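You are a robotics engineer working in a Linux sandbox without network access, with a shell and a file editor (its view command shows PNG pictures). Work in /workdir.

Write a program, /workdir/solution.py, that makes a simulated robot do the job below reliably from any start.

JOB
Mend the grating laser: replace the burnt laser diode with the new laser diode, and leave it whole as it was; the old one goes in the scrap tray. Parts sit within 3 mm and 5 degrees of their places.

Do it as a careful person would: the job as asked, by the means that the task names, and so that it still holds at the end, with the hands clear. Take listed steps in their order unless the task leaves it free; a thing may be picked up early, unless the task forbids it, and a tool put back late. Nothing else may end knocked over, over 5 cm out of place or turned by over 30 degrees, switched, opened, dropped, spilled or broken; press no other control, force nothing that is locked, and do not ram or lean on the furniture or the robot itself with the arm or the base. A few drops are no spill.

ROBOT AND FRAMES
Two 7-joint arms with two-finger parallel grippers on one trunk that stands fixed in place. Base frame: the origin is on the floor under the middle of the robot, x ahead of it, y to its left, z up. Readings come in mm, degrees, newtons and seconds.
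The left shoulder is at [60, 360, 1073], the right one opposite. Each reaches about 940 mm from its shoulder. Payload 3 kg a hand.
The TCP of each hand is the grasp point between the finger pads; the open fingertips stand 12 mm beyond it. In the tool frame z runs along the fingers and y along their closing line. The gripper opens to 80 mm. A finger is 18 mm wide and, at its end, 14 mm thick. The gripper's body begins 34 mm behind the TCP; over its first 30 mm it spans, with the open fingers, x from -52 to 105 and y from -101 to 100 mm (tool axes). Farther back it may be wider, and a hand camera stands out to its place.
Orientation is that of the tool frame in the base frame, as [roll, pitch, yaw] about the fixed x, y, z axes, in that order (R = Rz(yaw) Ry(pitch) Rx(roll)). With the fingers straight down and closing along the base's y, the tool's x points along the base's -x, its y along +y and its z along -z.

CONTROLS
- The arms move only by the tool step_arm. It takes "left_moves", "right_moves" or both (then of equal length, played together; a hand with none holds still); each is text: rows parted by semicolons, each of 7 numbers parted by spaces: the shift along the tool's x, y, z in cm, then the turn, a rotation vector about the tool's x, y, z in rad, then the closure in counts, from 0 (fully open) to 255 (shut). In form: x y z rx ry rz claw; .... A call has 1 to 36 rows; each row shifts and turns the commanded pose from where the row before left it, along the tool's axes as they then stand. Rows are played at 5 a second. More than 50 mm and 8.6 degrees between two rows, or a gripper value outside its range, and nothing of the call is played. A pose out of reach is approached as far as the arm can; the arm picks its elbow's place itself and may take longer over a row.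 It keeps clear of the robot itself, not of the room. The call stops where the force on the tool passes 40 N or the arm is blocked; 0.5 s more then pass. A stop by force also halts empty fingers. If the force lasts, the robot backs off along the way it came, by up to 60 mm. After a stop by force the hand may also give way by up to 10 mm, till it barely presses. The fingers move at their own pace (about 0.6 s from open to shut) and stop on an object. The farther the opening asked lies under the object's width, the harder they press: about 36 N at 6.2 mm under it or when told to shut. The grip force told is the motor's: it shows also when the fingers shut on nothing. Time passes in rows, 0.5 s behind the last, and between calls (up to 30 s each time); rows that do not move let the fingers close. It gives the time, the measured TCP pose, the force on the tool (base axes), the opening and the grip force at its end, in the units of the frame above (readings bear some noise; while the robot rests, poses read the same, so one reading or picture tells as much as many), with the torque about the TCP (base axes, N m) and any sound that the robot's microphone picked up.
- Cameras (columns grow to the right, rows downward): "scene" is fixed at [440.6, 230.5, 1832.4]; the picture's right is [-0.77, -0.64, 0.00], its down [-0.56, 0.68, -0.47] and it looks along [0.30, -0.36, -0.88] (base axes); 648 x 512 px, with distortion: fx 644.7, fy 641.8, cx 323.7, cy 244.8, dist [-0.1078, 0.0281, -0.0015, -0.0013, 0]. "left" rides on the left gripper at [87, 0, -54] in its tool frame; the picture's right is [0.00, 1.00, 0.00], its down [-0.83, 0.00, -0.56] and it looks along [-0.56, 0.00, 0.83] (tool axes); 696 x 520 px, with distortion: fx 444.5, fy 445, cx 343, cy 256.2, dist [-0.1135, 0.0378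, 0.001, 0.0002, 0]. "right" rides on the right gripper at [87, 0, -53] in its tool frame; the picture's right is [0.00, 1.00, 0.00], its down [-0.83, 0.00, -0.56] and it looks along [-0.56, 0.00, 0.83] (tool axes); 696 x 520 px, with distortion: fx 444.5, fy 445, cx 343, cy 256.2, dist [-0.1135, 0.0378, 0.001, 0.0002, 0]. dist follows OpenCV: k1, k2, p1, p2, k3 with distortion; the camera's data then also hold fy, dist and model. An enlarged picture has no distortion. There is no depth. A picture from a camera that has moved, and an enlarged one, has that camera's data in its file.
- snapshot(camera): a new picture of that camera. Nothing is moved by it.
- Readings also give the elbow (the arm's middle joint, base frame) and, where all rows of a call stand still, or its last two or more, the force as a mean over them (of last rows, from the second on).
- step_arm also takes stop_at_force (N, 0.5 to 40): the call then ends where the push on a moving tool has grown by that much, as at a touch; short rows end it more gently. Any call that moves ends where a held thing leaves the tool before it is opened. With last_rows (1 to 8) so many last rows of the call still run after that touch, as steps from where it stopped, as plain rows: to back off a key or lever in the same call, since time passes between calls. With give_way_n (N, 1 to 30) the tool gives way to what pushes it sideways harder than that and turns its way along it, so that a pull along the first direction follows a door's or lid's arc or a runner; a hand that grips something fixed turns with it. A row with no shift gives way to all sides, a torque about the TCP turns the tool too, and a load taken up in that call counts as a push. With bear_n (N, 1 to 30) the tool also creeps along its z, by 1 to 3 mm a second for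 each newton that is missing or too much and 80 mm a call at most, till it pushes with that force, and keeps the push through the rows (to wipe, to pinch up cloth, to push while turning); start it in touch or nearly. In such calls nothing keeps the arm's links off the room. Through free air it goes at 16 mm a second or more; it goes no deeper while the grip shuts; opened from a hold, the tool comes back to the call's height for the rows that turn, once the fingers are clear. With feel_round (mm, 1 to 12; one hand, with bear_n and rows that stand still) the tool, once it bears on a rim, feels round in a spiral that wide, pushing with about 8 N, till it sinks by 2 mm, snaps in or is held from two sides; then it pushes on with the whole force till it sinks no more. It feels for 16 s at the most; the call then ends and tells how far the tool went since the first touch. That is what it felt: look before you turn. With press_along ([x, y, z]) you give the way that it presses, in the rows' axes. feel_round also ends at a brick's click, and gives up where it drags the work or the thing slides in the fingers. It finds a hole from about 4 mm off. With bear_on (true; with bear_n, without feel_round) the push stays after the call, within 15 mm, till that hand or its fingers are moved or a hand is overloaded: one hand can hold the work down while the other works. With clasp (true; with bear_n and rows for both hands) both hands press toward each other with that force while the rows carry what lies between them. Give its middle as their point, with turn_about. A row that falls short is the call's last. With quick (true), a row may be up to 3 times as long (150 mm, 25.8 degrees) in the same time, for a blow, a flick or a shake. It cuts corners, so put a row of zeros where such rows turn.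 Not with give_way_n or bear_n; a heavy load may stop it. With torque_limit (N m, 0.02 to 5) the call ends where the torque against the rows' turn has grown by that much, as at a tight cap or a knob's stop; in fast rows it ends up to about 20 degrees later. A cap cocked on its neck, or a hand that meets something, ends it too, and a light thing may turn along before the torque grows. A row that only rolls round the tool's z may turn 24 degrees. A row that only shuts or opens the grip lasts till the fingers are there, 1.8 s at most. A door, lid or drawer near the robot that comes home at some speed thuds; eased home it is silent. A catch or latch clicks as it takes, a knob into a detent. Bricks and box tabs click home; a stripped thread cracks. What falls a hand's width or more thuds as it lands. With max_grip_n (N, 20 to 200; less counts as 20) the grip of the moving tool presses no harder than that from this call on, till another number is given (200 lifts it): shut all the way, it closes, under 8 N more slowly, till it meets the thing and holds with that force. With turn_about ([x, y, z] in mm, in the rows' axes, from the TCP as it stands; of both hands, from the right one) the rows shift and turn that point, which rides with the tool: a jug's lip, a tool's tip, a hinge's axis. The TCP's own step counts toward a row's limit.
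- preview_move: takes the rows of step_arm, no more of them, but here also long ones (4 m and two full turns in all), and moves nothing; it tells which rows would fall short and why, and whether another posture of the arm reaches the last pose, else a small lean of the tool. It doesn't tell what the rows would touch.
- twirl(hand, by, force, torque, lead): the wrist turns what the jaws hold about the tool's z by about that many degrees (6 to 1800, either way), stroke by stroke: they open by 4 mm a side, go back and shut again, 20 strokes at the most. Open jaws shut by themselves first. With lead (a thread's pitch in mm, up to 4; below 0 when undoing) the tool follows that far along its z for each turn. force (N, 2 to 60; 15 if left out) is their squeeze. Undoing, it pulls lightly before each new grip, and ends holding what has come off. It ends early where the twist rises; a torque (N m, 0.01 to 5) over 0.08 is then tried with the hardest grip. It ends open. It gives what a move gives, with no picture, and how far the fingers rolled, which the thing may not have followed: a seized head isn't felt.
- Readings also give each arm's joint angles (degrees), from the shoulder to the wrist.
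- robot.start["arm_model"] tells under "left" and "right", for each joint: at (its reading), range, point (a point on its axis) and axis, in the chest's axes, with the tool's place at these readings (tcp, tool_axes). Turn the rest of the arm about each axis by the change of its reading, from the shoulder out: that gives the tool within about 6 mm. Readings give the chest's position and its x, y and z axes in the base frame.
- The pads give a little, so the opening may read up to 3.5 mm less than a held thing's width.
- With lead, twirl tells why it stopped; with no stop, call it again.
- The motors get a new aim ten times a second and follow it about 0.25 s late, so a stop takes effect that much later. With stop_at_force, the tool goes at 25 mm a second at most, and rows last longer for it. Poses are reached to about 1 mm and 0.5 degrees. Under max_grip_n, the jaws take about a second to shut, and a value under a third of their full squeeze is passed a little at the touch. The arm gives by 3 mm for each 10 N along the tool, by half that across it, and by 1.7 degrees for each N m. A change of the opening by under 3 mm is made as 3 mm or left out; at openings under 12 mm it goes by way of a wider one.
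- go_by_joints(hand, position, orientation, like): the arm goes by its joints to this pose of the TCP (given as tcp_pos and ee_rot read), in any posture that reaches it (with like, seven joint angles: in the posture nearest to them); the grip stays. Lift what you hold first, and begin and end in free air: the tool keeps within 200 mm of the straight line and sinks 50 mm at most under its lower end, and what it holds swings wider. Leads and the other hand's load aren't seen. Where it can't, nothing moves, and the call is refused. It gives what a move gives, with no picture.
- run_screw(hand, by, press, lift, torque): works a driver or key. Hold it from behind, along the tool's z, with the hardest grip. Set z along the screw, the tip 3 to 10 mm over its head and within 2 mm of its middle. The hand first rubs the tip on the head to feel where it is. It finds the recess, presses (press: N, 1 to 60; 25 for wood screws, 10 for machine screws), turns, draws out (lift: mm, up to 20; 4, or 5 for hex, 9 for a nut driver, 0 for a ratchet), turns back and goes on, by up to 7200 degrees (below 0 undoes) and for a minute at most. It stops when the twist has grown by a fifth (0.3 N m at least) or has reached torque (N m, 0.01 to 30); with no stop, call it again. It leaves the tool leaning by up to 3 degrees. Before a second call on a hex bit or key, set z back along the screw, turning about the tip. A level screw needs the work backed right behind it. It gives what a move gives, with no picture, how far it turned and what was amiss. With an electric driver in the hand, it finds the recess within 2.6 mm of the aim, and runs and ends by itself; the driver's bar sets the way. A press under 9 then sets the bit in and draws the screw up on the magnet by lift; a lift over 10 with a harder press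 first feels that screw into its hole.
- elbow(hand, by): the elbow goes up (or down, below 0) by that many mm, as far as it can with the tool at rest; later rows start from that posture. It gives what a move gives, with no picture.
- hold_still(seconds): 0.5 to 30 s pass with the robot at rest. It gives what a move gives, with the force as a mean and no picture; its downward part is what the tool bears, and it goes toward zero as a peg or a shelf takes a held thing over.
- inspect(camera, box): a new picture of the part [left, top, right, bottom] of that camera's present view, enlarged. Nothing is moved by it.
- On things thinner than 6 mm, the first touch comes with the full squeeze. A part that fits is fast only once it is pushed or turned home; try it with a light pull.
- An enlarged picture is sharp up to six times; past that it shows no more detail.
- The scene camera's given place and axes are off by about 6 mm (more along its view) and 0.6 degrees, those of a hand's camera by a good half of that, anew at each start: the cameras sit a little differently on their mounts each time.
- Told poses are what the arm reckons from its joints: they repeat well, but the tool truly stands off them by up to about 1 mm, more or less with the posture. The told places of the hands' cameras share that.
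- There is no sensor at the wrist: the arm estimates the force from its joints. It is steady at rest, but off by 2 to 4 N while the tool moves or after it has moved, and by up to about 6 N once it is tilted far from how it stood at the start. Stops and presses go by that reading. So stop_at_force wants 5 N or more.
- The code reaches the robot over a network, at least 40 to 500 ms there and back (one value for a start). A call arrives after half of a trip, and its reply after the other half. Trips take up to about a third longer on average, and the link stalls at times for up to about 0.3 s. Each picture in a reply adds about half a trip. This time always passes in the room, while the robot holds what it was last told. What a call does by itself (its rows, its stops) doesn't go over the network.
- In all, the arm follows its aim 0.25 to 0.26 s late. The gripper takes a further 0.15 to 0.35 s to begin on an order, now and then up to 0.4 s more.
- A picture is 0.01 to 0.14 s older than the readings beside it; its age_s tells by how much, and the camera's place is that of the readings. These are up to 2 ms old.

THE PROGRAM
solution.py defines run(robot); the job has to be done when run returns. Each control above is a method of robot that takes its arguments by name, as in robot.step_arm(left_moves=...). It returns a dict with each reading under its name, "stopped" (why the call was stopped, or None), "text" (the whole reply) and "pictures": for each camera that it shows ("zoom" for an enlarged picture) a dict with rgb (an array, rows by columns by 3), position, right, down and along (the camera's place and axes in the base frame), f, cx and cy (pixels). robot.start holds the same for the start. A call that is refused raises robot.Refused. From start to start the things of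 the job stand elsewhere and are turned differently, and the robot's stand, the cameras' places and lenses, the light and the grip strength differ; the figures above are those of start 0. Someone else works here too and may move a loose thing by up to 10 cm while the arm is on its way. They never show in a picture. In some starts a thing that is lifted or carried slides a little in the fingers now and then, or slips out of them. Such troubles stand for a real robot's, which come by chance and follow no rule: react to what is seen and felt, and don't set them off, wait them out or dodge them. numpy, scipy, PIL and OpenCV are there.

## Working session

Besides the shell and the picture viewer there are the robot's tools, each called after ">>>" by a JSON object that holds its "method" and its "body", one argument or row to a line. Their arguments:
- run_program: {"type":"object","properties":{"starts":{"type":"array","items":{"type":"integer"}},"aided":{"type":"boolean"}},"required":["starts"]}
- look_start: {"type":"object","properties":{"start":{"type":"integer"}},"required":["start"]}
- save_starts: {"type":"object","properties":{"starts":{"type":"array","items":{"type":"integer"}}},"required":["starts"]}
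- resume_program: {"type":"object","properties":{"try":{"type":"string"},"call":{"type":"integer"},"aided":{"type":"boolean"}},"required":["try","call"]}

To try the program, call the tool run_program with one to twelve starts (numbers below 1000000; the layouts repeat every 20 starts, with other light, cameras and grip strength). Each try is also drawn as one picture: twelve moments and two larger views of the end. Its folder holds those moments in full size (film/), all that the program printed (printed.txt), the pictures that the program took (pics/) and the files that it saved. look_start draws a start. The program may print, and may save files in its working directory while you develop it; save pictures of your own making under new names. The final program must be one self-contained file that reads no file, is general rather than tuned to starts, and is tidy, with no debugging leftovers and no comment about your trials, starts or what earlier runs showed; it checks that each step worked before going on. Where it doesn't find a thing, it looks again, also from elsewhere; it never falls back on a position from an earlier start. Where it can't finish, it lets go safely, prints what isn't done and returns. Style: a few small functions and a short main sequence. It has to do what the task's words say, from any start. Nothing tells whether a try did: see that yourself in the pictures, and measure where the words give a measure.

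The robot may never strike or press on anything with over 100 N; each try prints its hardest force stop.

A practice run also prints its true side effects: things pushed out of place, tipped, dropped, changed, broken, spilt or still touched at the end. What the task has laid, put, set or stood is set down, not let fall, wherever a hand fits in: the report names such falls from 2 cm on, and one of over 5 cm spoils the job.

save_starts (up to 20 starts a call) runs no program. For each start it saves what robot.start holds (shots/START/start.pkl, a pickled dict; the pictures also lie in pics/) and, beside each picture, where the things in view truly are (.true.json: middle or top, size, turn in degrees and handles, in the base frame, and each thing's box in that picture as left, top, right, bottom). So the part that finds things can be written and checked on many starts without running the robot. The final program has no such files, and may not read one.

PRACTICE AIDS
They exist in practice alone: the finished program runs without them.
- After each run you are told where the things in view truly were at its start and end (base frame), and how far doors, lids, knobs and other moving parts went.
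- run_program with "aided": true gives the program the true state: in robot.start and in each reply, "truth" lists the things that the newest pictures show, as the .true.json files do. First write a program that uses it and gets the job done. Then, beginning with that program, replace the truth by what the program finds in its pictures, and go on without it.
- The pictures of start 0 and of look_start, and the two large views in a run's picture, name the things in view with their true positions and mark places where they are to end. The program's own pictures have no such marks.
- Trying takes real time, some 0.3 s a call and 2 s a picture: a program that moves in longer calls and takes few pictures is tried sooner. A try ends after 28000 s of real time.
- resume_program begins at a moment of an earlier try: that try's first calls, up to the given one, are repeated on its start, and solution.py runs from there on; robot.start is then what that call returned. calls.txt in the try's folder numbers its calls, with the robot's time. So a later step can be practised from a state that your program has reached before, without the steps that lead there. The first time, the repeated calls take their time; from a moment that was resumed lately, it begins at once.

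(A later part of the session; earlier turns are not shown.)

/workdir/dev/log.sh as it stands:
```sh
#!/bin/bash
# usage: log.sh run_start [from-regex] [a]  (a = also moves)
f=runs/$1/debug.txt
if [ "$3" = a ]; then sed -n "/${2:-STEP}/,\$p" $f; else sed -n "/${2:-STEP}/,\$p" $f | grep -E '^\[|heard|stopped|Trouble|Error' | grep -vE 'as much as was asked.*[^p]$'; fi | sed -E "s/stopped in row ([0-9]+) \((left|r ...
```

>>> {"method": "run_program", "body": {
  "starts": [144,146,147,148,149,150,134,135,136,137,158,139],
  "aided": true
}}

```text
start 144: the program ran to its end; ended at 392 s after 187 calls; force stops 0; side effects: none; picture: runs/049_start144/film.png
truly, at the start (base frame, mm): grating laser middle [736.0, -23.0, 895.0], turned -115.0 degrees; laser hood middle [735.0, -22.0, 932.0], turned -115.0 degrees; new laser diode middle [675.0, 95.0, 878.0], turned -52.0 degrees; ecdl scrap top [565.0, -18.0, 874.0], turned -32.0 degrees; ball driver middle [647.0, 263.0, 881.0], turned 80.0 degrees; diode holder middle [590.0, 68.0, 879.0], turned -90.0 degrees; cap middle [970.0, 250.0, 999.0], turned 0.0 degrees; scrap tray middle [565.0, -18.0, 881.0], turned -32.0 degrees; lab bottle middle [970.0, 250.0, 938.0], turned 0.0 degrees; top optics cabinet drawer middle [732.0, 450.0, 744.0], slid to 0.0 (shut 0.0, open 445.0); white lint-free cloth middle [732.0, -248.0, 871.0], its own corners [[615.0, -379.0, 874.0], [854.0, -367.0, 871.0], [844.0, -125.0, 871.0], [605.0, -137.0, 871.0]], 100% lying open
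truly, at the end (base frame, mm): grating laser middle [736.0, -23.0, 895.0], turned -115.0 degrees; laser hood middle [734.0, -23.0, 932.0], turned -116.0 degrees; new laser diode middle [749.0, 4.0, 924.0], turned -11.0 degrees; burnt laser diode middle [571.0, -15.0, 882.0], turned 153.0 degrees; ecdl scrap top [565.0, -18.0, 874.0], turned -32.0 degrees; scrap tray middle [565.0, -18.0, 881.0], turned -32.0 degrees; white lint-free cloth middle [732.0, -248.0, 871.0], its own corners [[615.0, -379.0, 874.0], [854.0, -367.0, 871.0], [844.0, -125.0, 871.0], [605.0, -137.0, 871.0]], 100% lying open
truly, parts that move: top optics cabinet drawer slides from 0 (shut) to 445 (open) mm: 0 at the start, 0 to 0 on the way, 0 at the end; top tool cabinet drawer slides from 0 (shut) to 445 (open) mm: 0 at the start, 0 to 0 on the way, 0 at the end; second tool cabinet drawer slides from 0 (shut) to 445 (open) mm: 0 at the start, 0 to 0 on the way, 0 at the end; third tool cabinet drawer slides from 0 (shut) to 445 (open) mm: 0 at the start, 0 to 0 on the way, 0 at the end
The laser is mended.

start 146: the program ran to its end; ended at 335 s after 186 calls; force stops 0; side effects: none; picture: runs/049_start146/film.png
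truly, at the start (base frame, mm): grating laser middle [776.0, -84.0, 895.0], turned -95.0 degrees; laser hood middle [774.0, -84.0, 932.0], turned -95.0 degrees; new laser diode middle [797.0, 20.0, 878.0], turned 91.0 degrees; ecdl scrap top [624.0, -74.0, 874.0], turned 52.0 degrees; ball driver middle [647.0, 213.0, 881.0], turned 80.0 degrees; white lint-free cloth middle [732.0, -298.0, 871.0], its own corners [[615.0, -429.0, 874.0], [854.0, -417.0, 871.0], [844.0, -175.0, 871.0], [605.0, -187.0, 871.0]], 100% lying open; diode holder middle [590.0, 18.0, 879.0], turned -90.0 degrees; cap middle [970.0, 200.0, 999.0], turned 0.0 degrees; scrap tray middle [624.0, -74.0, 881.0], turned 52.0 degrees; lab bottle middle [970.0, 200.0, 938.0], turned 0.0 degrees
truly, at the end (base frame, mm): grating laser middle [776.0, -84.0, 895.0], turned -95.0 degrees; laser hood middle [775.0, -84.0, 932.0], turned -95.0 degrees; new laser diode middle [778.0, -54.0, 924.0], turned 98.0 degrees; burnt laser diode middle [627.0, -77.0, 882.0], turned 58.0 degrees; ecdl scrap top [624.0, -74.0, 874.0], turned 52.0 degrees; white lint-free cloth middle [732.0, -298.0, 871.0], its own corners [[615.0, -429.0, 874.0], [854.0, -417.0, 871.0], [844.0, -175.0, 871.0], [605.0, -187.0, 871.0]], 100% lying open; scrap tray middle [624.0, -74.0, 881.0], turned 52.0 degrees
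truly, parts that move: top tool cabinet drawer slides from 0 (shut) to 445 (open) mm: 0 at the start, 0 to 0 on the way, 0 at the end; second tool cabinet drawer slides from 0 (shut) to 445 (open) mm: 0 at the start, 0 to 0 on the way, 0 at the end; top optics cabinet drawer slides from 0 (shut) to 445 (open) mm: 0 at the start, 0 to 0 on the way, 0 at the end; third tool cabinet drawer slides from 0 (shut) to 445 (open) mm: 0 at the start, 0 to 0 on the way, 0 at the end
The laser is mended.

start 147: the program ran to its end; ended at 280 s after 148 calls; force stops 0; side effects: none; picture: runs/049_start147/film.png
truly, at the start (base frame, mm): grating laser middle [799.0, -126.0, 895.0], turned -86.0 degrees; laser hood middle [797.0, -126.0, 932.0], turned -86.0 degrees; new laser diode middle [892.0, -66.0, 878.0], turned 29.0 degrees; ecdl scrap top [660.0, -131.0, 874.0], turned 92.0 degrees; ball driver middle [747.0, 163.0, 881.0], turned 80.0 degrees; scrap tray middle [660.0, -131.0, 881.0], turned 92.0 degrees; diode holder middle [690.0, -32.0, 879.0], turned -90.0 degrees; white lint-free cloth middle [832.0, -348.0, 871.0], its own corners [[715.0, -479.0, 874.0], [954.0, -467.0, 871.0], [944.0, -225.0, 871.0], [705.0, -237.0, 871.0]], 100% lying open
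truly, at the end (base frame, mm): grating laser middle [799.0, -126.0, 895.0], turned -87.0 degrees; laser hood middle [798.0, -337.0, 909.0], turned -86.0 degrees; new laser diode middle [945.0, -55.0, 878.0], turned 56.0 degrees; burnt laser diode middle [665.0, -134.0, 882.0], turned 98.0 degrees; ecdl scrap top [660.0, -131.0, 874.0], turned 92.0 degrees; scrap tray middle [660.0, -131.0, 881.0], turned 92.0 degrees; white lint-free cloth middle [832.0, -348.0, 870.0], its own corners [[715.0, -479.0, 874.0], [954.0, -467.0, 871.0], [944.0, -225.0, 871.0], [705.0, -237.0, 871.0]], 100% lying open
truly, parts that move: top tool cabinet drawer slides from 0 (shut) to 445 (open) mm: 0 at the start, 0 to 0 on the way, 0 at the end; second tool cabinet drawer slides from 0 (shut) to 445 (open) mm: 0 at the start, 0 to 0 on the way, 0 at the end
fit_new_diode: the new diode is out of reach
fit_new_diode: the new diode is out of reach
fit_new_diode: the new diode is out of reach
fit_new_diode: the new diode is out of reach
fit_new_diode: the new diode is out of reach
fit_new_diode: the new diode is out of reach
Not done: fitting the new diode, putting the hood back

start 148: the program ran to its end; ended at 362 s after 194 calls; force stops 0; side effects: none; picture: runs/049_start148/film.png
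truly, at the start (base frame, mm): grating laser middle [758.0, 10.0, 895.0], turned -92.0 degrees; laser hood middle [757.0, 10.0, 932.0], turned -92.0 degrees; new laser diode middle [768.0, 155.0, 878.0], turned 73.0 degrees; ecdl scrap top [641.0, 15.0, 874.0], turned -90.0 degrees; ball driver middle [697.0, 313.0, 881.0], turned 80.0 degrees; diode holder middle [640.0, 118.0, 879.0], turned -90.0 degrees; scrap tray middle [641.0, 15.0, 881.0], turned -90.0 degrees; white lint-free cloth middle [782.0, -198.0, 871.0], its own corners [[665.0, -329.0, 874.0], [904.0, -317.0, 871.0], [894.0, -75.0, 871.0], [655.0, -87.0, 871.0]], 100% lying open
truly, at the end (base frame, mm): grating laser middle [758.0, 10.0, 895.0], turned -92.0 degrees; laser hood middle [757.0, 10.0, 932.0], turned -92.0 degrees; new laser diode middle [759.0, 40.0, 924.0], turned 79.0 degrees; burnt laser diode middle [638.0, 19.0, 882.0], turned -48.0 degrees; ecdl scrap top [641.0, 15.0, 874.0], turned -90.0 degrees; scrap tray middle [641.0, 15.0, 881.0], turned -90.0 degrees; white lint-free cloth middle [782.0, -198.0, 871.0], its own corners [[665.0, -329.0, 874.0], [904.0, -317.0, 871.0], [894.0, -75.0, 871.0], [655.0, -87.0, 871.0]], 100% lying open; ball driver middle [697.0, 313.0, 881.0], turned 80.0 degrees
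truly, parts that move: top tool cabinet drawer slides from 0 (shut) to 445 (open) mm: 0 at the start, 0 to 0 on the way, 0 at the end; second tool cabinet drawer slides from 0 (shut) to 445 (open) mm: 0 at the start, 0 to 0 on the way, 0 at the end; top optics cabinet drawer slides from 0 (shut) to 445 (open) mm: 0 at the start, 0 to 0 on the way, 0 at the end; second optics cabinet drawer slides from 0 (shut) to 445 (open) mm: 0 at the start, 0 to 0 on the way, 0 at the end; third tool cabinet drawer slides from 0 (shut) to 445 (open) mm: 0 at the start, 0 to 0 on the way, 0 at the end
fit_new_diode: there is no room to put the new diode
The laser is mended.

start 149: the program ran to its end; ended at 359 s after 203 calls; force stops 0; side effects: none; picture: runs/049_start149/film.png
truly, at the start (base frame, mm): grating laser middle [775.0, 12.0, 895.0], turned -94.0 degrees; laser hood middle [774.0, 12.0, 932.0], turned -94.0 degrees; new laser diode middle [700.0, 155.0, 878.0], turned 37.0 degrees; ecdl scrap top [621.0, -12.0, 874.0], turned -165.0 degrees; ball driver middle [647.0, 313.0, 881.0], turned 80.0 degrees; scrap tray middle [621.0, -12.0, 881.0], turned -165.0 degrees; diode holder middle [590.0, 118.0, 879.0], turned -90.0 degrees; white lint-free cloth middle [732.0, -198.0, 871.0], its own corners [[615.0, -329.0, 874.0], [854.0, -317.0, 871.0], [844.0, -75.0, 871.0], [605.0, -87.0, 871.0]], 100% lying open
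truly, at the end (base frame, mm): grating laser middle [775.0, 12.0, 895.0], turned -94.0 degrees; laser hood middle [774.0, 11.0, 932.0], turned -94.0 degrees; new laser diode middle [777.0, 42.0, 923.0], turned 116.0 degrees; burnt laser diode middle [623.0, -11.0, 882.0], turned 153.0 degrees; ecdl scrap top [621.0, -12.0, 874.0], turned -165.0 degrees; white lint-free cloth middle [732.0, -198.0, 871.0], its own corners [[615.0, -329.0, 874.0], [854.0, -317.0, 871.0], [844.0, -75.0, 871.0], [605.0, -87.0, 871.0]], 100% lying open; scrap tray middle [621.0, -12.0, 881.0], turned -165.0 degrees; ball driver middle [647.0, 313.0, 881.0], turned 80.0 degrees
truly, parts that move: top tool cabinet drawer slides from 0 (shut) to 445 (open) mm: 0 at the start, 0 to 0 on the way, 0 at the end; second tool cabinet drawer slides from 0 (shut) to 445 (open) mm: 0 at the start, 0 to 0 on the way, 0 at the end; top optics cabinet drawer slides from 0 (shut) to 445 (open) mm: 0 at the start, 0 to 0 on the way, 0 at the end; second optics cabinet drawer slides from 0 (shut) to 445 (open) mm: 0 at the start, 0 to 0 on the way, 0 at the end; third tool cabinet drawer slides from 0 (shut) to 445 (open) mm: 0 at the start, 0 to 0 on the way, 0 at the end
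The laser is mended.

start 150: the program ran to its end; ended at 416 s after 189 calls; force stops 0; side effects: none; picture: runs/049_start150/film.png
truly, at the start (base frame, mm): grating laser middle [756.0, 15.0, 895.0], turned -147.0 degrees; laser hood middle [755.0, 17.0, 932.0], turned -147.0 degrees; new laser diode middle [670.0, 145.0, 878.0], turned 97.0 degrees; ecdl scrap top [591.0, 15.0, 874.0], turned -90.0 degrees; white lint-free cloth middle [732.0, -198.0, 871.0], its own corners [[615.0, -329.0, 874.0], [854.0, -317.0, 871.0], [844.0, -75.0, 871.0], [605.0, -87.0, 871.0]], 100% lying open; scrap tray middle [591.0, 15.0, 881.0], turned -90.0 degrees; ball driver middle [647.0, 313.0, 881.0], turned 80.0 degrees; laser leaflet middle [974.0, -94.0, 1003.0], turned -92.0 degrees; top tool cabinet drawer middle [732.0, -140.0, 744.0], slid to 0.0 (shut 0.0, open 445.0); diode holder middle [615.0, 122.0, 879.0], turned -90.0 degrees; cap middle [970.0, 300.0, 999.0], turned 0.0 degrees
truly, at the end (base frame, mm): grating laser middle [756.0, 15.0, 895.0], turned -147.0 degrees; laser hood middle [756.0, 17.0, 932.0], turned -147.0 degrees; new laser diode middle [782.0, 32.0, 924.0], turned 38.0 degrees; burnt laser diode middle [596.0, 14.0, 882.0], turned 96.0 degrees; ecdl scrap top [591.0, 15.0, 874.0], turned -90.0 degrees; white lint-free cloth middle [732.0, -198.0, 871.0], its own corners [[615.0, -329.0, 874.0], [854.0, -317.0, 871.0], [844.0, -75.0, 871.0], [605.0, -87.0, 871.0]], 100% lying open; scrap tray middle [591.0, 15.0, 881.0], turned -90.0 degrees; ball driver middle [647.0, 313.0, 881.0], turned 80.0 degrees
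truly, parts that move: top tool cabinet drawer slides from 0 (shut) to 445 (open) mm: 0 at the start, 0 to 0 on the way, 0 at the end; second tool cabinet drawer slides from 0 (shut) to 445 (open) mm: 0 at the start, 0 to 0 on the way, 0 at the end; top optics cabinet drawer slides from 0 (shut) to 445 (open) mm: 0 at the start, 0 to 0 on the way, 0 at the end; third tool cabinet drawer slides from 0 (shut) to 445 (open) mm: 0 at the start, 0 to 0 on the way, 0 at the end
The laser is mended.

start 134: the program ran to its end; ended at 353 s after 191 calls; force stops 0; side effects: none; picture: runs/049_start134/film.png
truly, at the start (base frame, mm): grating laser middle [759.0, -26.0, 895.0], turned -58.0 degrees; laser hood middle [757.0, -27.0, 932.0], turned -58.0 degrees; new laser diode middle [658.0, 96.0, 878.0], turned -83.0 degrees; ecdl scrap top [570.0, -26.0, 874.0], turned 31.0 degrees; ball driver middle [647.0, 263.0, 881.0], turned 80.0 degrees; diode holder middle [590.0, 68.0, 879.0], turned -90.0 degrees; scrap tray middle [570.0, -26.0, 881.0], turned 31.0 degrees; white lint-free cloth middle [732.0, -248.0, 871.0], its own corners [[615.0, -379.0, 874.0], [854.0, -367.0, 871.0], [844.0, -125.0, 871.0], [605.0, -137.0, 871.0]], 100% lying open; cap middle [970.0, 250.0, 999.0], turned 0.0 degrees; lab bottle middle [970.0, 250.0, 938.0], turned 0.0 degrees
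truly, at the end (base frame, mm): grating laser middle [759.0, -26.0, 895.0], turned -58.0 degrees; laser hood middle [758.0, -27.0, 932.0], turned -58.0 degrees; new laser diode middle [743.0, 0.0, 924.0], turned -171.0 degrees; burnt laser diode middle [570.0, -24.0, 882.0], turned -10.0 degrees; ecdl scrap top [570.0, -26.0, 874.0], turned 31.0 degrees; scrap tray middle [570.0, -26.0, 881.0], turned 31.0 degrees; white lint-free cloth middle [732.0, -248.0, 871.0], its own corners [[615.0, -379.0, 874.0], [854.0, -367.0, 871.0], [844.0, -125.0, 871.0], [605.0, -137.0, 871.0]], 100% lying open
truly, parts that move: top tool cabinet drawer slides from 0 (shut) to 445 (open) mm: 0 at the start, 0 to 0 on the way, 0 at the end; second tool cabinet drawer slides from 0 (shut) to 445 (open) mm: 0 at the start, 0 to 0 on the way, 0 at the end; top optics cabinet drawer slides from 0 (shut) to 445 (open) mm: 0 at the start, 0 to 0 on the way, 0 at the end; third tool cabinet drawer slides from 0 (shut) to 445 (open) mm: 0 at the start, 0 to 0 on the way, 0 at the end
The laser is mended.

start 135: the program ran to its end; ended at 383 s after 190 calls; force stops 0; side effects: none; picture: runs/049_start135/film.png
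truly, at the start (base frame, mm): grating laser middle [777.0, -90.0, 895.0], turned -87.0 degrees; laser hood middle [776.0, -90.0, 932.0], turned -87.0 degrees; new laser diode middle [692.0, 1.0, 878.0], turned 115.0 degrees; ecdl scrap top [629.0, -94.0, 874.0], turned -49.0 degrees; ball driver middle [647.0, 213.0, 881.0], turned 80.0 degrees; diode holder middle [638.0, 13.0, 879.0], turned -84.0 degrees; scrap tray middle [629.0, -94.0, 881.0], turned -49.0 degrees; white lint-free cloth middle [732.0, -298.0, 871.0], its own corners [[615.0, -429.0, 874.0], [854.0, -417.0, 871.0], [844.0, -175.0, 871.0], [605.0, -187.0, 871.0]], 100% lying open; cap middle [970.0, 200.0, 999.0], turned 0.0 degrees; lab bottle middle [970.0, 200.0, 938.0], turned 0.0 degrees; top tool cabinet drawer middle [732.0, -240.0, 744.0], slid to 0.0 (shut 0.0, open 445.0); top optics cabinet drawer middle [732.0, 400.0, 744.0], slid to 0.0 (shut 0.0, open 445.0)
truly, at the end (base frame, mm): grating laser middle [777.0, -90.0, 895.0], turned -87.0 degrees; laser hood middle [776.0, -90.0, 932.0], turned -87.0 degrees; new laser diode middle [776.0, -60.0, 924.0], turned -146.0 degrees; burnt laser diode middle [632.0, -89.0, 882.0], turned -55.0 degrees; ecdl scrap top [629.0, -94.0, 874.0], turned -49.0 degrees; white lint-free cloth middle [732.0, -298.0, 871.0], its own corners [[616.0, -429.0, 874.0], [854.0, -417.0, 871.0], [844.0, -175.0, 871.0], [605.0, -187.0, 871.0]], 100% lying open; scrap tray middle [629.0, -94.0, 881.0], turned -49.0 degrees
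truly, parts that move: top tool cabinet drawer slides from 0 (shut) to 445 (open) mm: 0 at the start, 0 to 0 on the way, 0 at the end; top optics cabinet drawer slides from 0 (shut) to 445 (open) mm: 0 at the start, 0 to 0 on the way, 0 at the end; second tool cabinet drawer slides from 0 (shut) to 445 (open) mm: 0 at the start, 0 to 0 on the way, 0 at the end; third tool cabinet drawer slides from 0 (shut) to 445 (open) mm: 0 at the start, 0 to 0 on the way, 0 at the end
The laser is mended.

start 136: the program ran to its end; ended at 402 s after 185 calls; force stops 0; side effects: none; picture: runs/049_start136/film.png
truly, at the start (base frame, mm): grating laser middle [731.0, -49.0, 895.0], turned -93.0 degrees; laser hood middle [730.0, -49.0, 932.0], turned -93.0 degrees; new laser diode middle [691.0, 86.0, 878.0], turned 140.0 degrees; ecdl scrap top [591.0, -35.0, 874.0], turned -90.0 degrees; ball driver middle [647.0, 263.0, 881.0], turned 80.0 degrees; diode holder middle [590.0, 68.0, 879.0], turned -90.0 degrees; scrap tray middle [591.0, -35.0, 881.0], turned -90.0 degrees; white lint-free cloth middle [732.0, -248.0, 871.0], its own corners [[615.0, -379.0, 874.0], [854.0, -367.0, 871.0], [844.0, -125.0, 871.0], [605.0, -137.0, 871.0]], 100% lying open; cap middle [970.0, 250.0, 999.0], turned 0.0 degrees
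truly, at the end (base frame, mm): grating laser middle [731.0, -49.0, 895.0], turned -93.0 degrees; laser hood middle [729.0, -49.0, 932.0], turned -93.0 degrees; new laser diode middle [732.0, -18.0, 924.0], turned 110.0 degrees; burnt laser diode middle [592.0, -34.0, 882.0], turned -47.0 degrees; ecdl scrap top [591.0, -35.0, 874.0], turned -90.0 degrees; white lint-free cloth middle [732.0, -248.0, 871.0], its own corners [[615.0, -379.0, 874.0], [854.0, -367.0, 871.0], [844.0, -125.0, 871.0], [605.0, -137.0, 871.0]], 100% lying open; scrap tray middle [591.0, -35.0, 881.0], turned -90.0 degrees
truly, parts that move: top tool cabinet drawer slides from 0 (shut) to 445 (open) mm: 0 at the start, 0 to 0 on the way, 0 at the end; second tool cabinet drawer slides from 0 (shut) to 445 (open) mm: 0 at the start, 0 to 0 on the way, 0 at the end; top optics cabinet drawer slides from 0 (shut) to 445 (open) mm: 0 at the start, 0 to 0 on the way, 0 at the end; third tool cabinet drawer slides from 0 (shut) to 445 (open) mm: 0 at the start, 0 to 0 on the way, 0 at the end
The laser is mended.

start 137: the program ran to its end; ended at 447 s after 209 calls; force stops 0; side effects: none; picture: runs/049_start137/film.png
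truly, at the start (base frame, mm): grating laser middle [752.0, -14.0, 895.0], turned -99.0 degrees; laser hood middle [751.0, -14.0, 932.0], turned -99.0 degrees; new laser diode middle [567.0, 44.0, 878.0], turned 23.0 degrees; ecdl scrap top [591.0, -35.0, 874.0], turned -90.0 degrees; ball driver middle [647.0, 263.0, 881.0], turned 80.0 degrees; diode holder middle [609.0, 67.0, 879.0], turned -92.0 degrees; scrap tray middle [591.0, -35.0, 881.0], turned -90.0 degrees; white lint-free cloth middle [732.0, -248.0, 871.0], its own corners [[615.0, -379.0, 874.0], [854.0, -367.0, 871.0], [844.0, -125.0, 871.0], [605.0, -137.0, 871.0]], 100% lying open
truly, at the end (base frame, mm): grating laser middle [752.0, -14.0, 895.0], turned -99.0 degrees; laser hood middle [751.0, -14.0, 932.0], turned -99.0 degrees; new laser diode middle [757.0, 16.0, 923.0], turned 93.0 degrees; burnt laser diode middle [595.0, -34.0, 882.0], turned 95.0 degrees; ecdl scrap top [591.0, -35.0, 874.0], turned -90.0 degrees; scrap tray middle [591.0, -35.0, 881.0], turned -90.0 degrees; white lint-free cloth middle [732.0, -248.0, 871.0], its own corners [[615.0, -379.0, 874.0], [854.0, -367.0, 871.0], [844.0, -125.0, 871.0], [605.0, -137.0, 871.0]], 100% lying open
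truly, parts that move: top tool cabinet drawer slides from 0 (shut) to 445 (open) mm: 0 at the start, 0 to 0 on the way, 0 at the end; second tool cabinet drawer slides from 0 (shut) to 445 (open) mm: 0 at the start, 0 to 0 on the way, 0 at the end; third tool cabinet drawer slides from 0 (shut) to 445 (open) mm: 0 at the start, 0 to 0 on the way, 0 at the end
The laser is mended.

start 158: the program ran to its end; ended at 337 s after 181 calls; force stops 0; side effects: none; picture: runs/049_start158/film.png
truly, at the start (base frame, mm): grating laser middle [795.0, -117.0, 895.0], turned -144.0 degrees; laser hood middle [794.0, -116.0, 932.0], turned -144.0 degrees; new laser diode middle [641.0, -77.0, 878.0], turned 119.0 degrees; ecdl scrap top [640.0, -163.0, 874.0], turned 84.0 degrees; ball driver middle [697.0, 163.0, 881.0], turned 80.0 degrees; diode holder middle [640.0, -32.0, 879.0], turned -90.0 degrees; scrap tray middle [640.0, -163.0, 881.0], turned 84.0 degrees; cap middle [1020.0, 150.0, 999.0], turned 0.0 degrees; lab bottle middle [1020.0, 150.0, 938.0], turned 0.0 degrees; white lint-free cloth middle [782.0, -348.0, 871.0], its own corners [[665.0, -479.0, 874.0], [904.0, -467.0, 871.0], [894.0, -225.0, 871.0], [655.0, -237.0, 871.0]], 100% lying open
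truly, at the end (base frame, mm): grating laser middle [795.0, -117.0, 895.0], turned -144.0 degrees; laser hood middle [795.0, -116.0, 932.0], turned -144.0 degrees; new laser diode middle [820.0, -100.0, 924.0], turned 111.0 degrees; burnt laser diode middle [646.0, -168.0, 882.0], turned 90.0 degrees; ecdl scrap top [640.0, -163.0, 874.0], turned 84.0 degrees; scrap tray middle [640.0, -163.0, 881.0], turned 84.0 degrees; white lint-free cloth middle [782.0, -348.0, 871.0], its own corners [[665.0, -479.0, 874.0], [904.0, -467.0, 871.0], [894.0, -225.0, 871.0], [655.0, -237.0, 871.0]], 100% lying open
truly, parts that move: top tool cabinet drawer slides from 0 (shut) to 445 (open) mm: 0 at the start, 0 to 0 on the way, 0 at the end; second tool cabinet drawer slides from 0 (shut) to 445 (open) mm: 0 at the start, 0 to 0 on the way, 0 at the end; third tool cabinet drawer slides from 0 (shut) to 445 (open) mm: 0 at the start, 0 to 0 on the way, 0 at the end
The laser is mended.

start 139: the program ran to its end; ended at 411 s after 183 calls; force stops 0; side effects: none; picture: runs/049_start139/film.png
truly, at the start (base frame, mm): grating laser middle [769.0, 84.0, 895.0], turned -90.0 degrees; laser hood middle [767.0, 85.0, 932.0], turned -90.0 degrees; new laser diode middle [657.0, 166.0, 878.0], turned -102.0 degrees; ecdl scrap top [581.0, 82.0, 874.0], turned 170.0 degrees; diode holder middle [590.0, 168.0, 879.0], turned -90.0 degrees; ball driver middle [647.0, 363.0, 881.0], turned 80.0 degrees; scrap tray middle [581.0, 82.0, 881.0], turned 170.0 degrees; white lint-free cloth middle [732.0, -148.0, 871.0], its own corners [[615.0, -279.0, 874.0], [854.0, -267.0, 871.0], [844.0, -25.0, 871.0], [605.0, -37.0, 871.0]], 100% lying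 open
truly, at the end (base frame, mm): grating laser middle [769.0, 84.0, 895.0], turned -90.0 degrees; laser hood middle [767.0, 85.0, 932.0], turned -90.0 degrees; new laser diode middle [769.0, 114.0, 924.0], turned 115.0 degrees; burnt laser diode middle [586.0, 86.0, 882.0], turned -147.0 degrees; ecdl scrap top [581.0, 82.0, 874.0], turned 170.0 degrees; ball driver middle [647.0, 363.0, 881.0], turned 80.0 degrees; diode holder middle [590.0, 168.0, 879.0], turned -90.0 degrees; scrap tray middle [581.0, 82.0, 881.0], turned 170.0 degrees
truly, parts that move: top tool cabinet drawer slides from 0 (shut) to 445 (open) mm: 0 at the start, 0 to 0 on the way, 0 at the end; second tool cabinet drawer slides from 0 (shut) to 445 (open) mm: 0 at the start, 0 to 0 on the way, 0 at the end; top optics cabinet drawer slides from 0 (shut) to 445 (open) mm: 0 at the start, 0 to 0 on the way, 0 at the end; second optics cabinet drawer slides from 0 (shut) to 445 (open) mm: 0 at the start, 0 to 0 on the way, 0 at the end
The laser is mended.
```

```bash
cd /workdir; W=180 dev/log.sh 049_start147 "STEP fit" a | grep -vE "in socket" | grep -vE "look \w+ (scrap|diode holder)" | sed -n 1,34p | cut -c1-180; echo ======; W=180 dev/log.sh 049_start148 "STEP fit" a | grep -vE "in socket" | grep -vE "look \w+ (laser|scrap|diode holder)" | grep -B12 -A16 -m1 "TROUBLE" | cut -c1-160
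```

```text
[91] STEP fit_new_diode 0 
 <92> l t 161.7 n 3 [655.9 -131.4 936.6] [-179.9 -40.7 8.5] F [0.4 -1.4 -0.7] w 23.8 J [62 42 -24 90 -35 31 -97] 
 <93> l t 168.8 n 28 [539.6 100.1 1201.2] [-180. 8.2 137.7] F [-0.4 0.6 -1. ] w 79.6 J [58 -9 -28 111 -3 70 -12] 
 <94> r t 171.8 n 12 [539.2 -359.4 1200.4] [180. 8. -138.] F [-0.1 -0.4 0.9] w 80.0 J [3 -19 -4 121 4 72 -44] 
[96] look right laser 0.93 0.88 [803.9 -126.3 868. ] yaw -86.6 ERR [4.9 -0.3 -2. ] ty -87.0 s28
[98] look right new diode 0.45 0.86 [897.3 -74.2 879.4] yaw -60.7 z [0.49, -0.872, -0.005] ERR [2.9 -3.9 1.4] ty 29.0 tilt 90 s29
 <99> l t 179.2 n 20 [509. 539.9 1184.6] [180. -0.4 150. ] F [-0.9 -0.9 -0.8] w 79.6 J [41 -26 -53 116 -21 81 -35] 
 <100> r t 184.0 n 21 [802.7 -106.9 999.4] [-179.8 -0.1 -150. ] F [-0.2 0.8 -0.2] w 80.0 J [17 54 3 46 -3 80 -10] 
[102] look right new diode 1.00 0.99 [894.1 -72.1 879. ] yaw -60.8 z [0.488, -0.873, -0.007] ERR [-0.3 -1.7 1. ] ty 29.0 tilt 90 s30
[103] way new diode right -4.6 [891.7 -67.7 886.3 209. -26.9 -0.4] 44 2 
 <104> r t 194.5 n 35 [891.6 -67. 946.5] [-179.6 -27.1 28.9] F [-1.2 0.8 0.7] w 80.0 J [6 67 28 44 -25 47 -184] 
[105] look right new diode NOT SEEN s31
[106] look right new diode 0.96 0.99 [951.1 -55.4 879.2] yaw -34.3 z [0.826, -0.564, 0.004] ERR [2. 2.4 1.2] ty 56.0 tilt 90 s32
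[106] TROUBLE the new diode is out of reach 
 <107> r t 204.1 n 33 [541.1 -361.3 1200.8] [179.6 8.1 -137.7] F [-0.5 0.7 -0.5] w 80.0 J [-7 -18 4 120 8 72 -47] 
[107] STEP fit_new_diode 1 
[109] look right laser 0.87 0.82 [802.1 -127.6 869.4] yaw -87.0 ERR [3.1 -1.6 -0.6] ty -87.0 s33
[111] look right new diode 0.55 0.95 [955.1 -59.4 877.7] yaw -33.9 z [0.83, -0.557, 0.006] ERR [5.9 -1.6 -0.4] ty 56.0 tilt 90 s34
 <112> r t 212.1 n 21 [808.6 -111.2 996.9] [-179.9 0. -150.3] F [-0.6 0.9 -0.4] w 80.0 J [14 56 10 42 -9 81 -9] 
 <113> r t 213.3 n 3 [806.7 -109.2 997.8] [-179.9 0.1 -149.8] F [-0.2 1.2 -0.6] w 80.0 J [14 56 10 43 -9 81 -9] 
[115] look right new diode 0.98 0.97 [951.4 -58.9 877.5] yaw -35.4 z [0.815, -0.579, 0.023] ERR [2.3 -1. -0.6] ty 56.0 tilt 90 s35
[115] TROUBLE the new diode is out of reach 
 <116> r t 220.2 n 21 [539.5 -359.6 1201.5] [-180. 8. -138.] F [-0.7 1. -0.1] w 80.0 J [-6 -18 4 121 7 72 -47] 
[116] STEP fit_new_diode 2 
[118] look right laser 0.88 0.77 [801. -129. 870.] yaw -87.3 ERR [2. -3. -0.] ty -87.0 s36
[120] look right new diode 0.47 0.98 [956.3 -58.8 876.3] yaw -35.2 z [0.817, -0.576, 0.02] ERR [7.2 -0.9 -1.8] ty 56.0 tilt 90 s37
 <121> r t 228.3 n 21 [807.8 -109.1 995.6] [-179.9 -0.2 -150.2] F [-0.3 0.1 0.5] w 80.0 J [14 57 10 41 -9 82 -9] 
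[123] look right new diode 1.00 0.97 [951.3 -58.8 877.9] yaw -35.7 z [0.812, -0.583, 0.027] ERR [2.2 -0.8 -0.2] ty 56.0 tilt 90 s38
[123] TROUBLE the new diode is out of reach 
 <124> r t 235.1 n 21 [540.5 -361.4 1200.4] [179.8 8. -138.1] F [-0.6 0.8 -0.4] w 80.0 J [-10 -18 6 120 8 72 -48] 
[124] STEP fit_new_diode 3 
[126] look right laser 0.90 0.77 [800. -129.7 870.9] yaw -87.5 ERR [1. -3.7 0.9] ty -87.0 s39
[128] look right new diode 0.50 0.97 [955. -59.6 877.5] yaw -35.7 z [0.812, -0.583, 0.024] ERR [6. -1.7 -0.7] ty 56.0 tilt 90 s40
 <129> r t 242.5 n 21 [806.2 -108.8 997.6] [-179.8 0. -149.7] F [0.1 1.1 1.1] w 80.0 J [13 56 12 44 -10 81 -8] 
======
 <113> l t 203.5 n 4 [772.4 154.7 910.2] [179.9 14.9 147.9] F [-1.3 0.4 0.2] w 25.5 J [30 39 -17 92 23 38 -31] 
 <114> l t 206.1 n 10 [772.2 155.8 886.1] [179.9 14.9 147.9] F [-1. 0.7 0.1] w 25.5 J [29 41 -16 92 24 36 -32] sf7 
 <115> l t 207.6 n 1 [771.8 155. 886.4] [179.4 15.1 147.8] F [-0.7 0.2 0.7] w 21.3 J [29 41 -16 92 23 35 -31] 
 <116> l t 208.9 n 1 [771.8 155. 886.4] [179.4 15.1 147.8] F [-0.7 0.2 0.7] w 18.3 J [29 41 -16 92 23 35 -31] 
 <117> l t 210.3 n 1 [771.8 155. 886.4] [179.4 15.1 147.8] F [-0.7 0.1 0.7] w 15.6 J [29 41 -16 92 23 35 -31] 
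 <118> l t 211.3 n 1 [771.8 155. 886.4] [179.4 15.1 147.8] F [-0.7 0.2 0.5] w 15.0 J [29 41 -16 92 23 35 -31] 
[118] take new diode short 0.2 width 15.0 
 <119> l t 212.9 n 5 [771.5 154.8 905.4] [179.4 15.1 147.8] F [-2.2 0.3 -1. ] w 15.0 J [30 39 -16 92 22 37 -31] 
[119] carry new diode 9.9 [616. -105.4 887.3 -156. 15. 0. ] 
 <120> l t 218.8 n 26 [617.1 -105. 919. ] [179.9 15.1 24.4] F [0.2 0.4 0.6] w 15.0 J [30 46 10 72 6 70 -121] 
[122] grip new diode 0.95 [5.3 0.2 0.9] yaw 0.1 z [0.435, 0.004, 0.9] ERR [1.1 -0.8 -2. ] ty -65.0 tilt 90 s33
[122] carry new diode -99.0 None 
[122] TROUBLE there is no room to put the new diode 
 <123> l t 224.3 n 11 [616.8 -105.2 939.8] [179.9 15.1 24.4] F [0.3 -1.7 -0.2] w 15.0 J [30 45 11 71 6 72 -120] sf7 
[123] carry new diode -99.0 None 
 <124> l t 230.0 n 27 [617.8 -104.6 886. ] [179.9 15.1 24.4] F [0. -0.3 0.1] w 15.0 J [29 49 11 72 6 67 -121] sf6 TOUCH23 
 <125> l t 231.2 n 1 [617.8 -104.6 886. ] [179.9 15.1 24.4] F [-0.1 -0.2 0. ] w 24.0 J [29 49 11 72 6 67 -121] 
 <126> l t 233.2 n 7 [617.4 -104.4 931.2] [179.9 15.1 24.4] F [0.2 -0.5 -1. ] w 24.0 J [29 46 11 71 6 71 -120] 
 <127> l t 234.5 n 3 [617.3 -104.5 931.1] [179.9 15.1 24.4] F [0.2 -0.5 -1.2] w 24.0 J [29 46 11 71 6 71 -120] 
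 <128> l t 240.5 n 23 [498.9 239.1 1201.9] [-179.9 8. 138. ] F [-1. -0.1 0. ] w 80.1 J [12 -24 1 126 5 71 -30] 
[128] STEP fit_new_diode 1 
 <129> r t 244.6 n 17 [500.1 -220.6 1202. ] [179.9 7.9 -138.6] F [-0.6 -1. -0.6] w 79.8 J [14 -22 2 125 5 71 -27] 
 <130> r t 245.8 n 3 [498.2 -222. 1201.9] [179.9 8. -138.1] F [0.4 -0.7 -0.4] w 79.8 J [14 -23 2 125 5 71 -28] 
[134] look right new diode 0.75 0.95 [619. -102.5 874.7] yaw -155.3 z [-0.908, -0.418, -0.015] ERR [3.5 2.6 -3.2] ty -65.0 tilt 90 s35
[135] PREVIEW left hand would fall short: row 20, 21, 22, 23, 24 (row 20: the arm would meet the other arm; short by 14.0 mm and 5.0 degrees; another posture of
[135] way new diode left 2.2 [614.3 -104.7 882.1 -155.3 -40.8 -0. ] 25 1 
 <136> r t 253.2 n 15 [509.6 -539.7 1184.5] [-179.6 0.2 -150. ] F [0.2 0.6 -0.9] w 79.8 J [-1 -15 -18 118 -5 76 -48] 
 <137> l t 258.8 n 25 [613.7 -105.5 942. ] [179.9 -41. 24.8] F [-1.5 0.4 -1.3] w 80.1 J [38 35 12 93 -60 55 -71] 
[139] look left new diode 0.95 0.94 [614.2 -106.6 878. ] yaw -155.2 z [-0.908, -0.419, -0.016] ERR [-1.3 -1.6 0. ] ty -65.0 tilt 90 s36
```

```bash
cd /workdir && ls && wc -l src/*.py && cat build.sh && ls -d runs/* 2>/dev/null | tail -5
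```

```text
__pycache__
build.sh
dev
pics
runs
shots
solution.py
src
start0
  283 src/a_vision.py
   80 src/b_things.py
  200 src/c_arm.py
  234 src/d_bench.py
  464 src/e_job.py
 1261 total
#!/bin/bash
cd /workdir
if [ "$1" = final ]; then cat src/[a-e]_*.py | grep -v '#D$' > solution.py
else cat src/[a-e]_*.py dev/debug.py > solution.py; [ -n "$1" ] && cat "$1" >> solution.py; fi
python3 -m py_compile solution.py; wc -l solution.py
runs/049_start147
runs/049_start148
runs/049_start149
runs/049_start150
runs/049_start158
```

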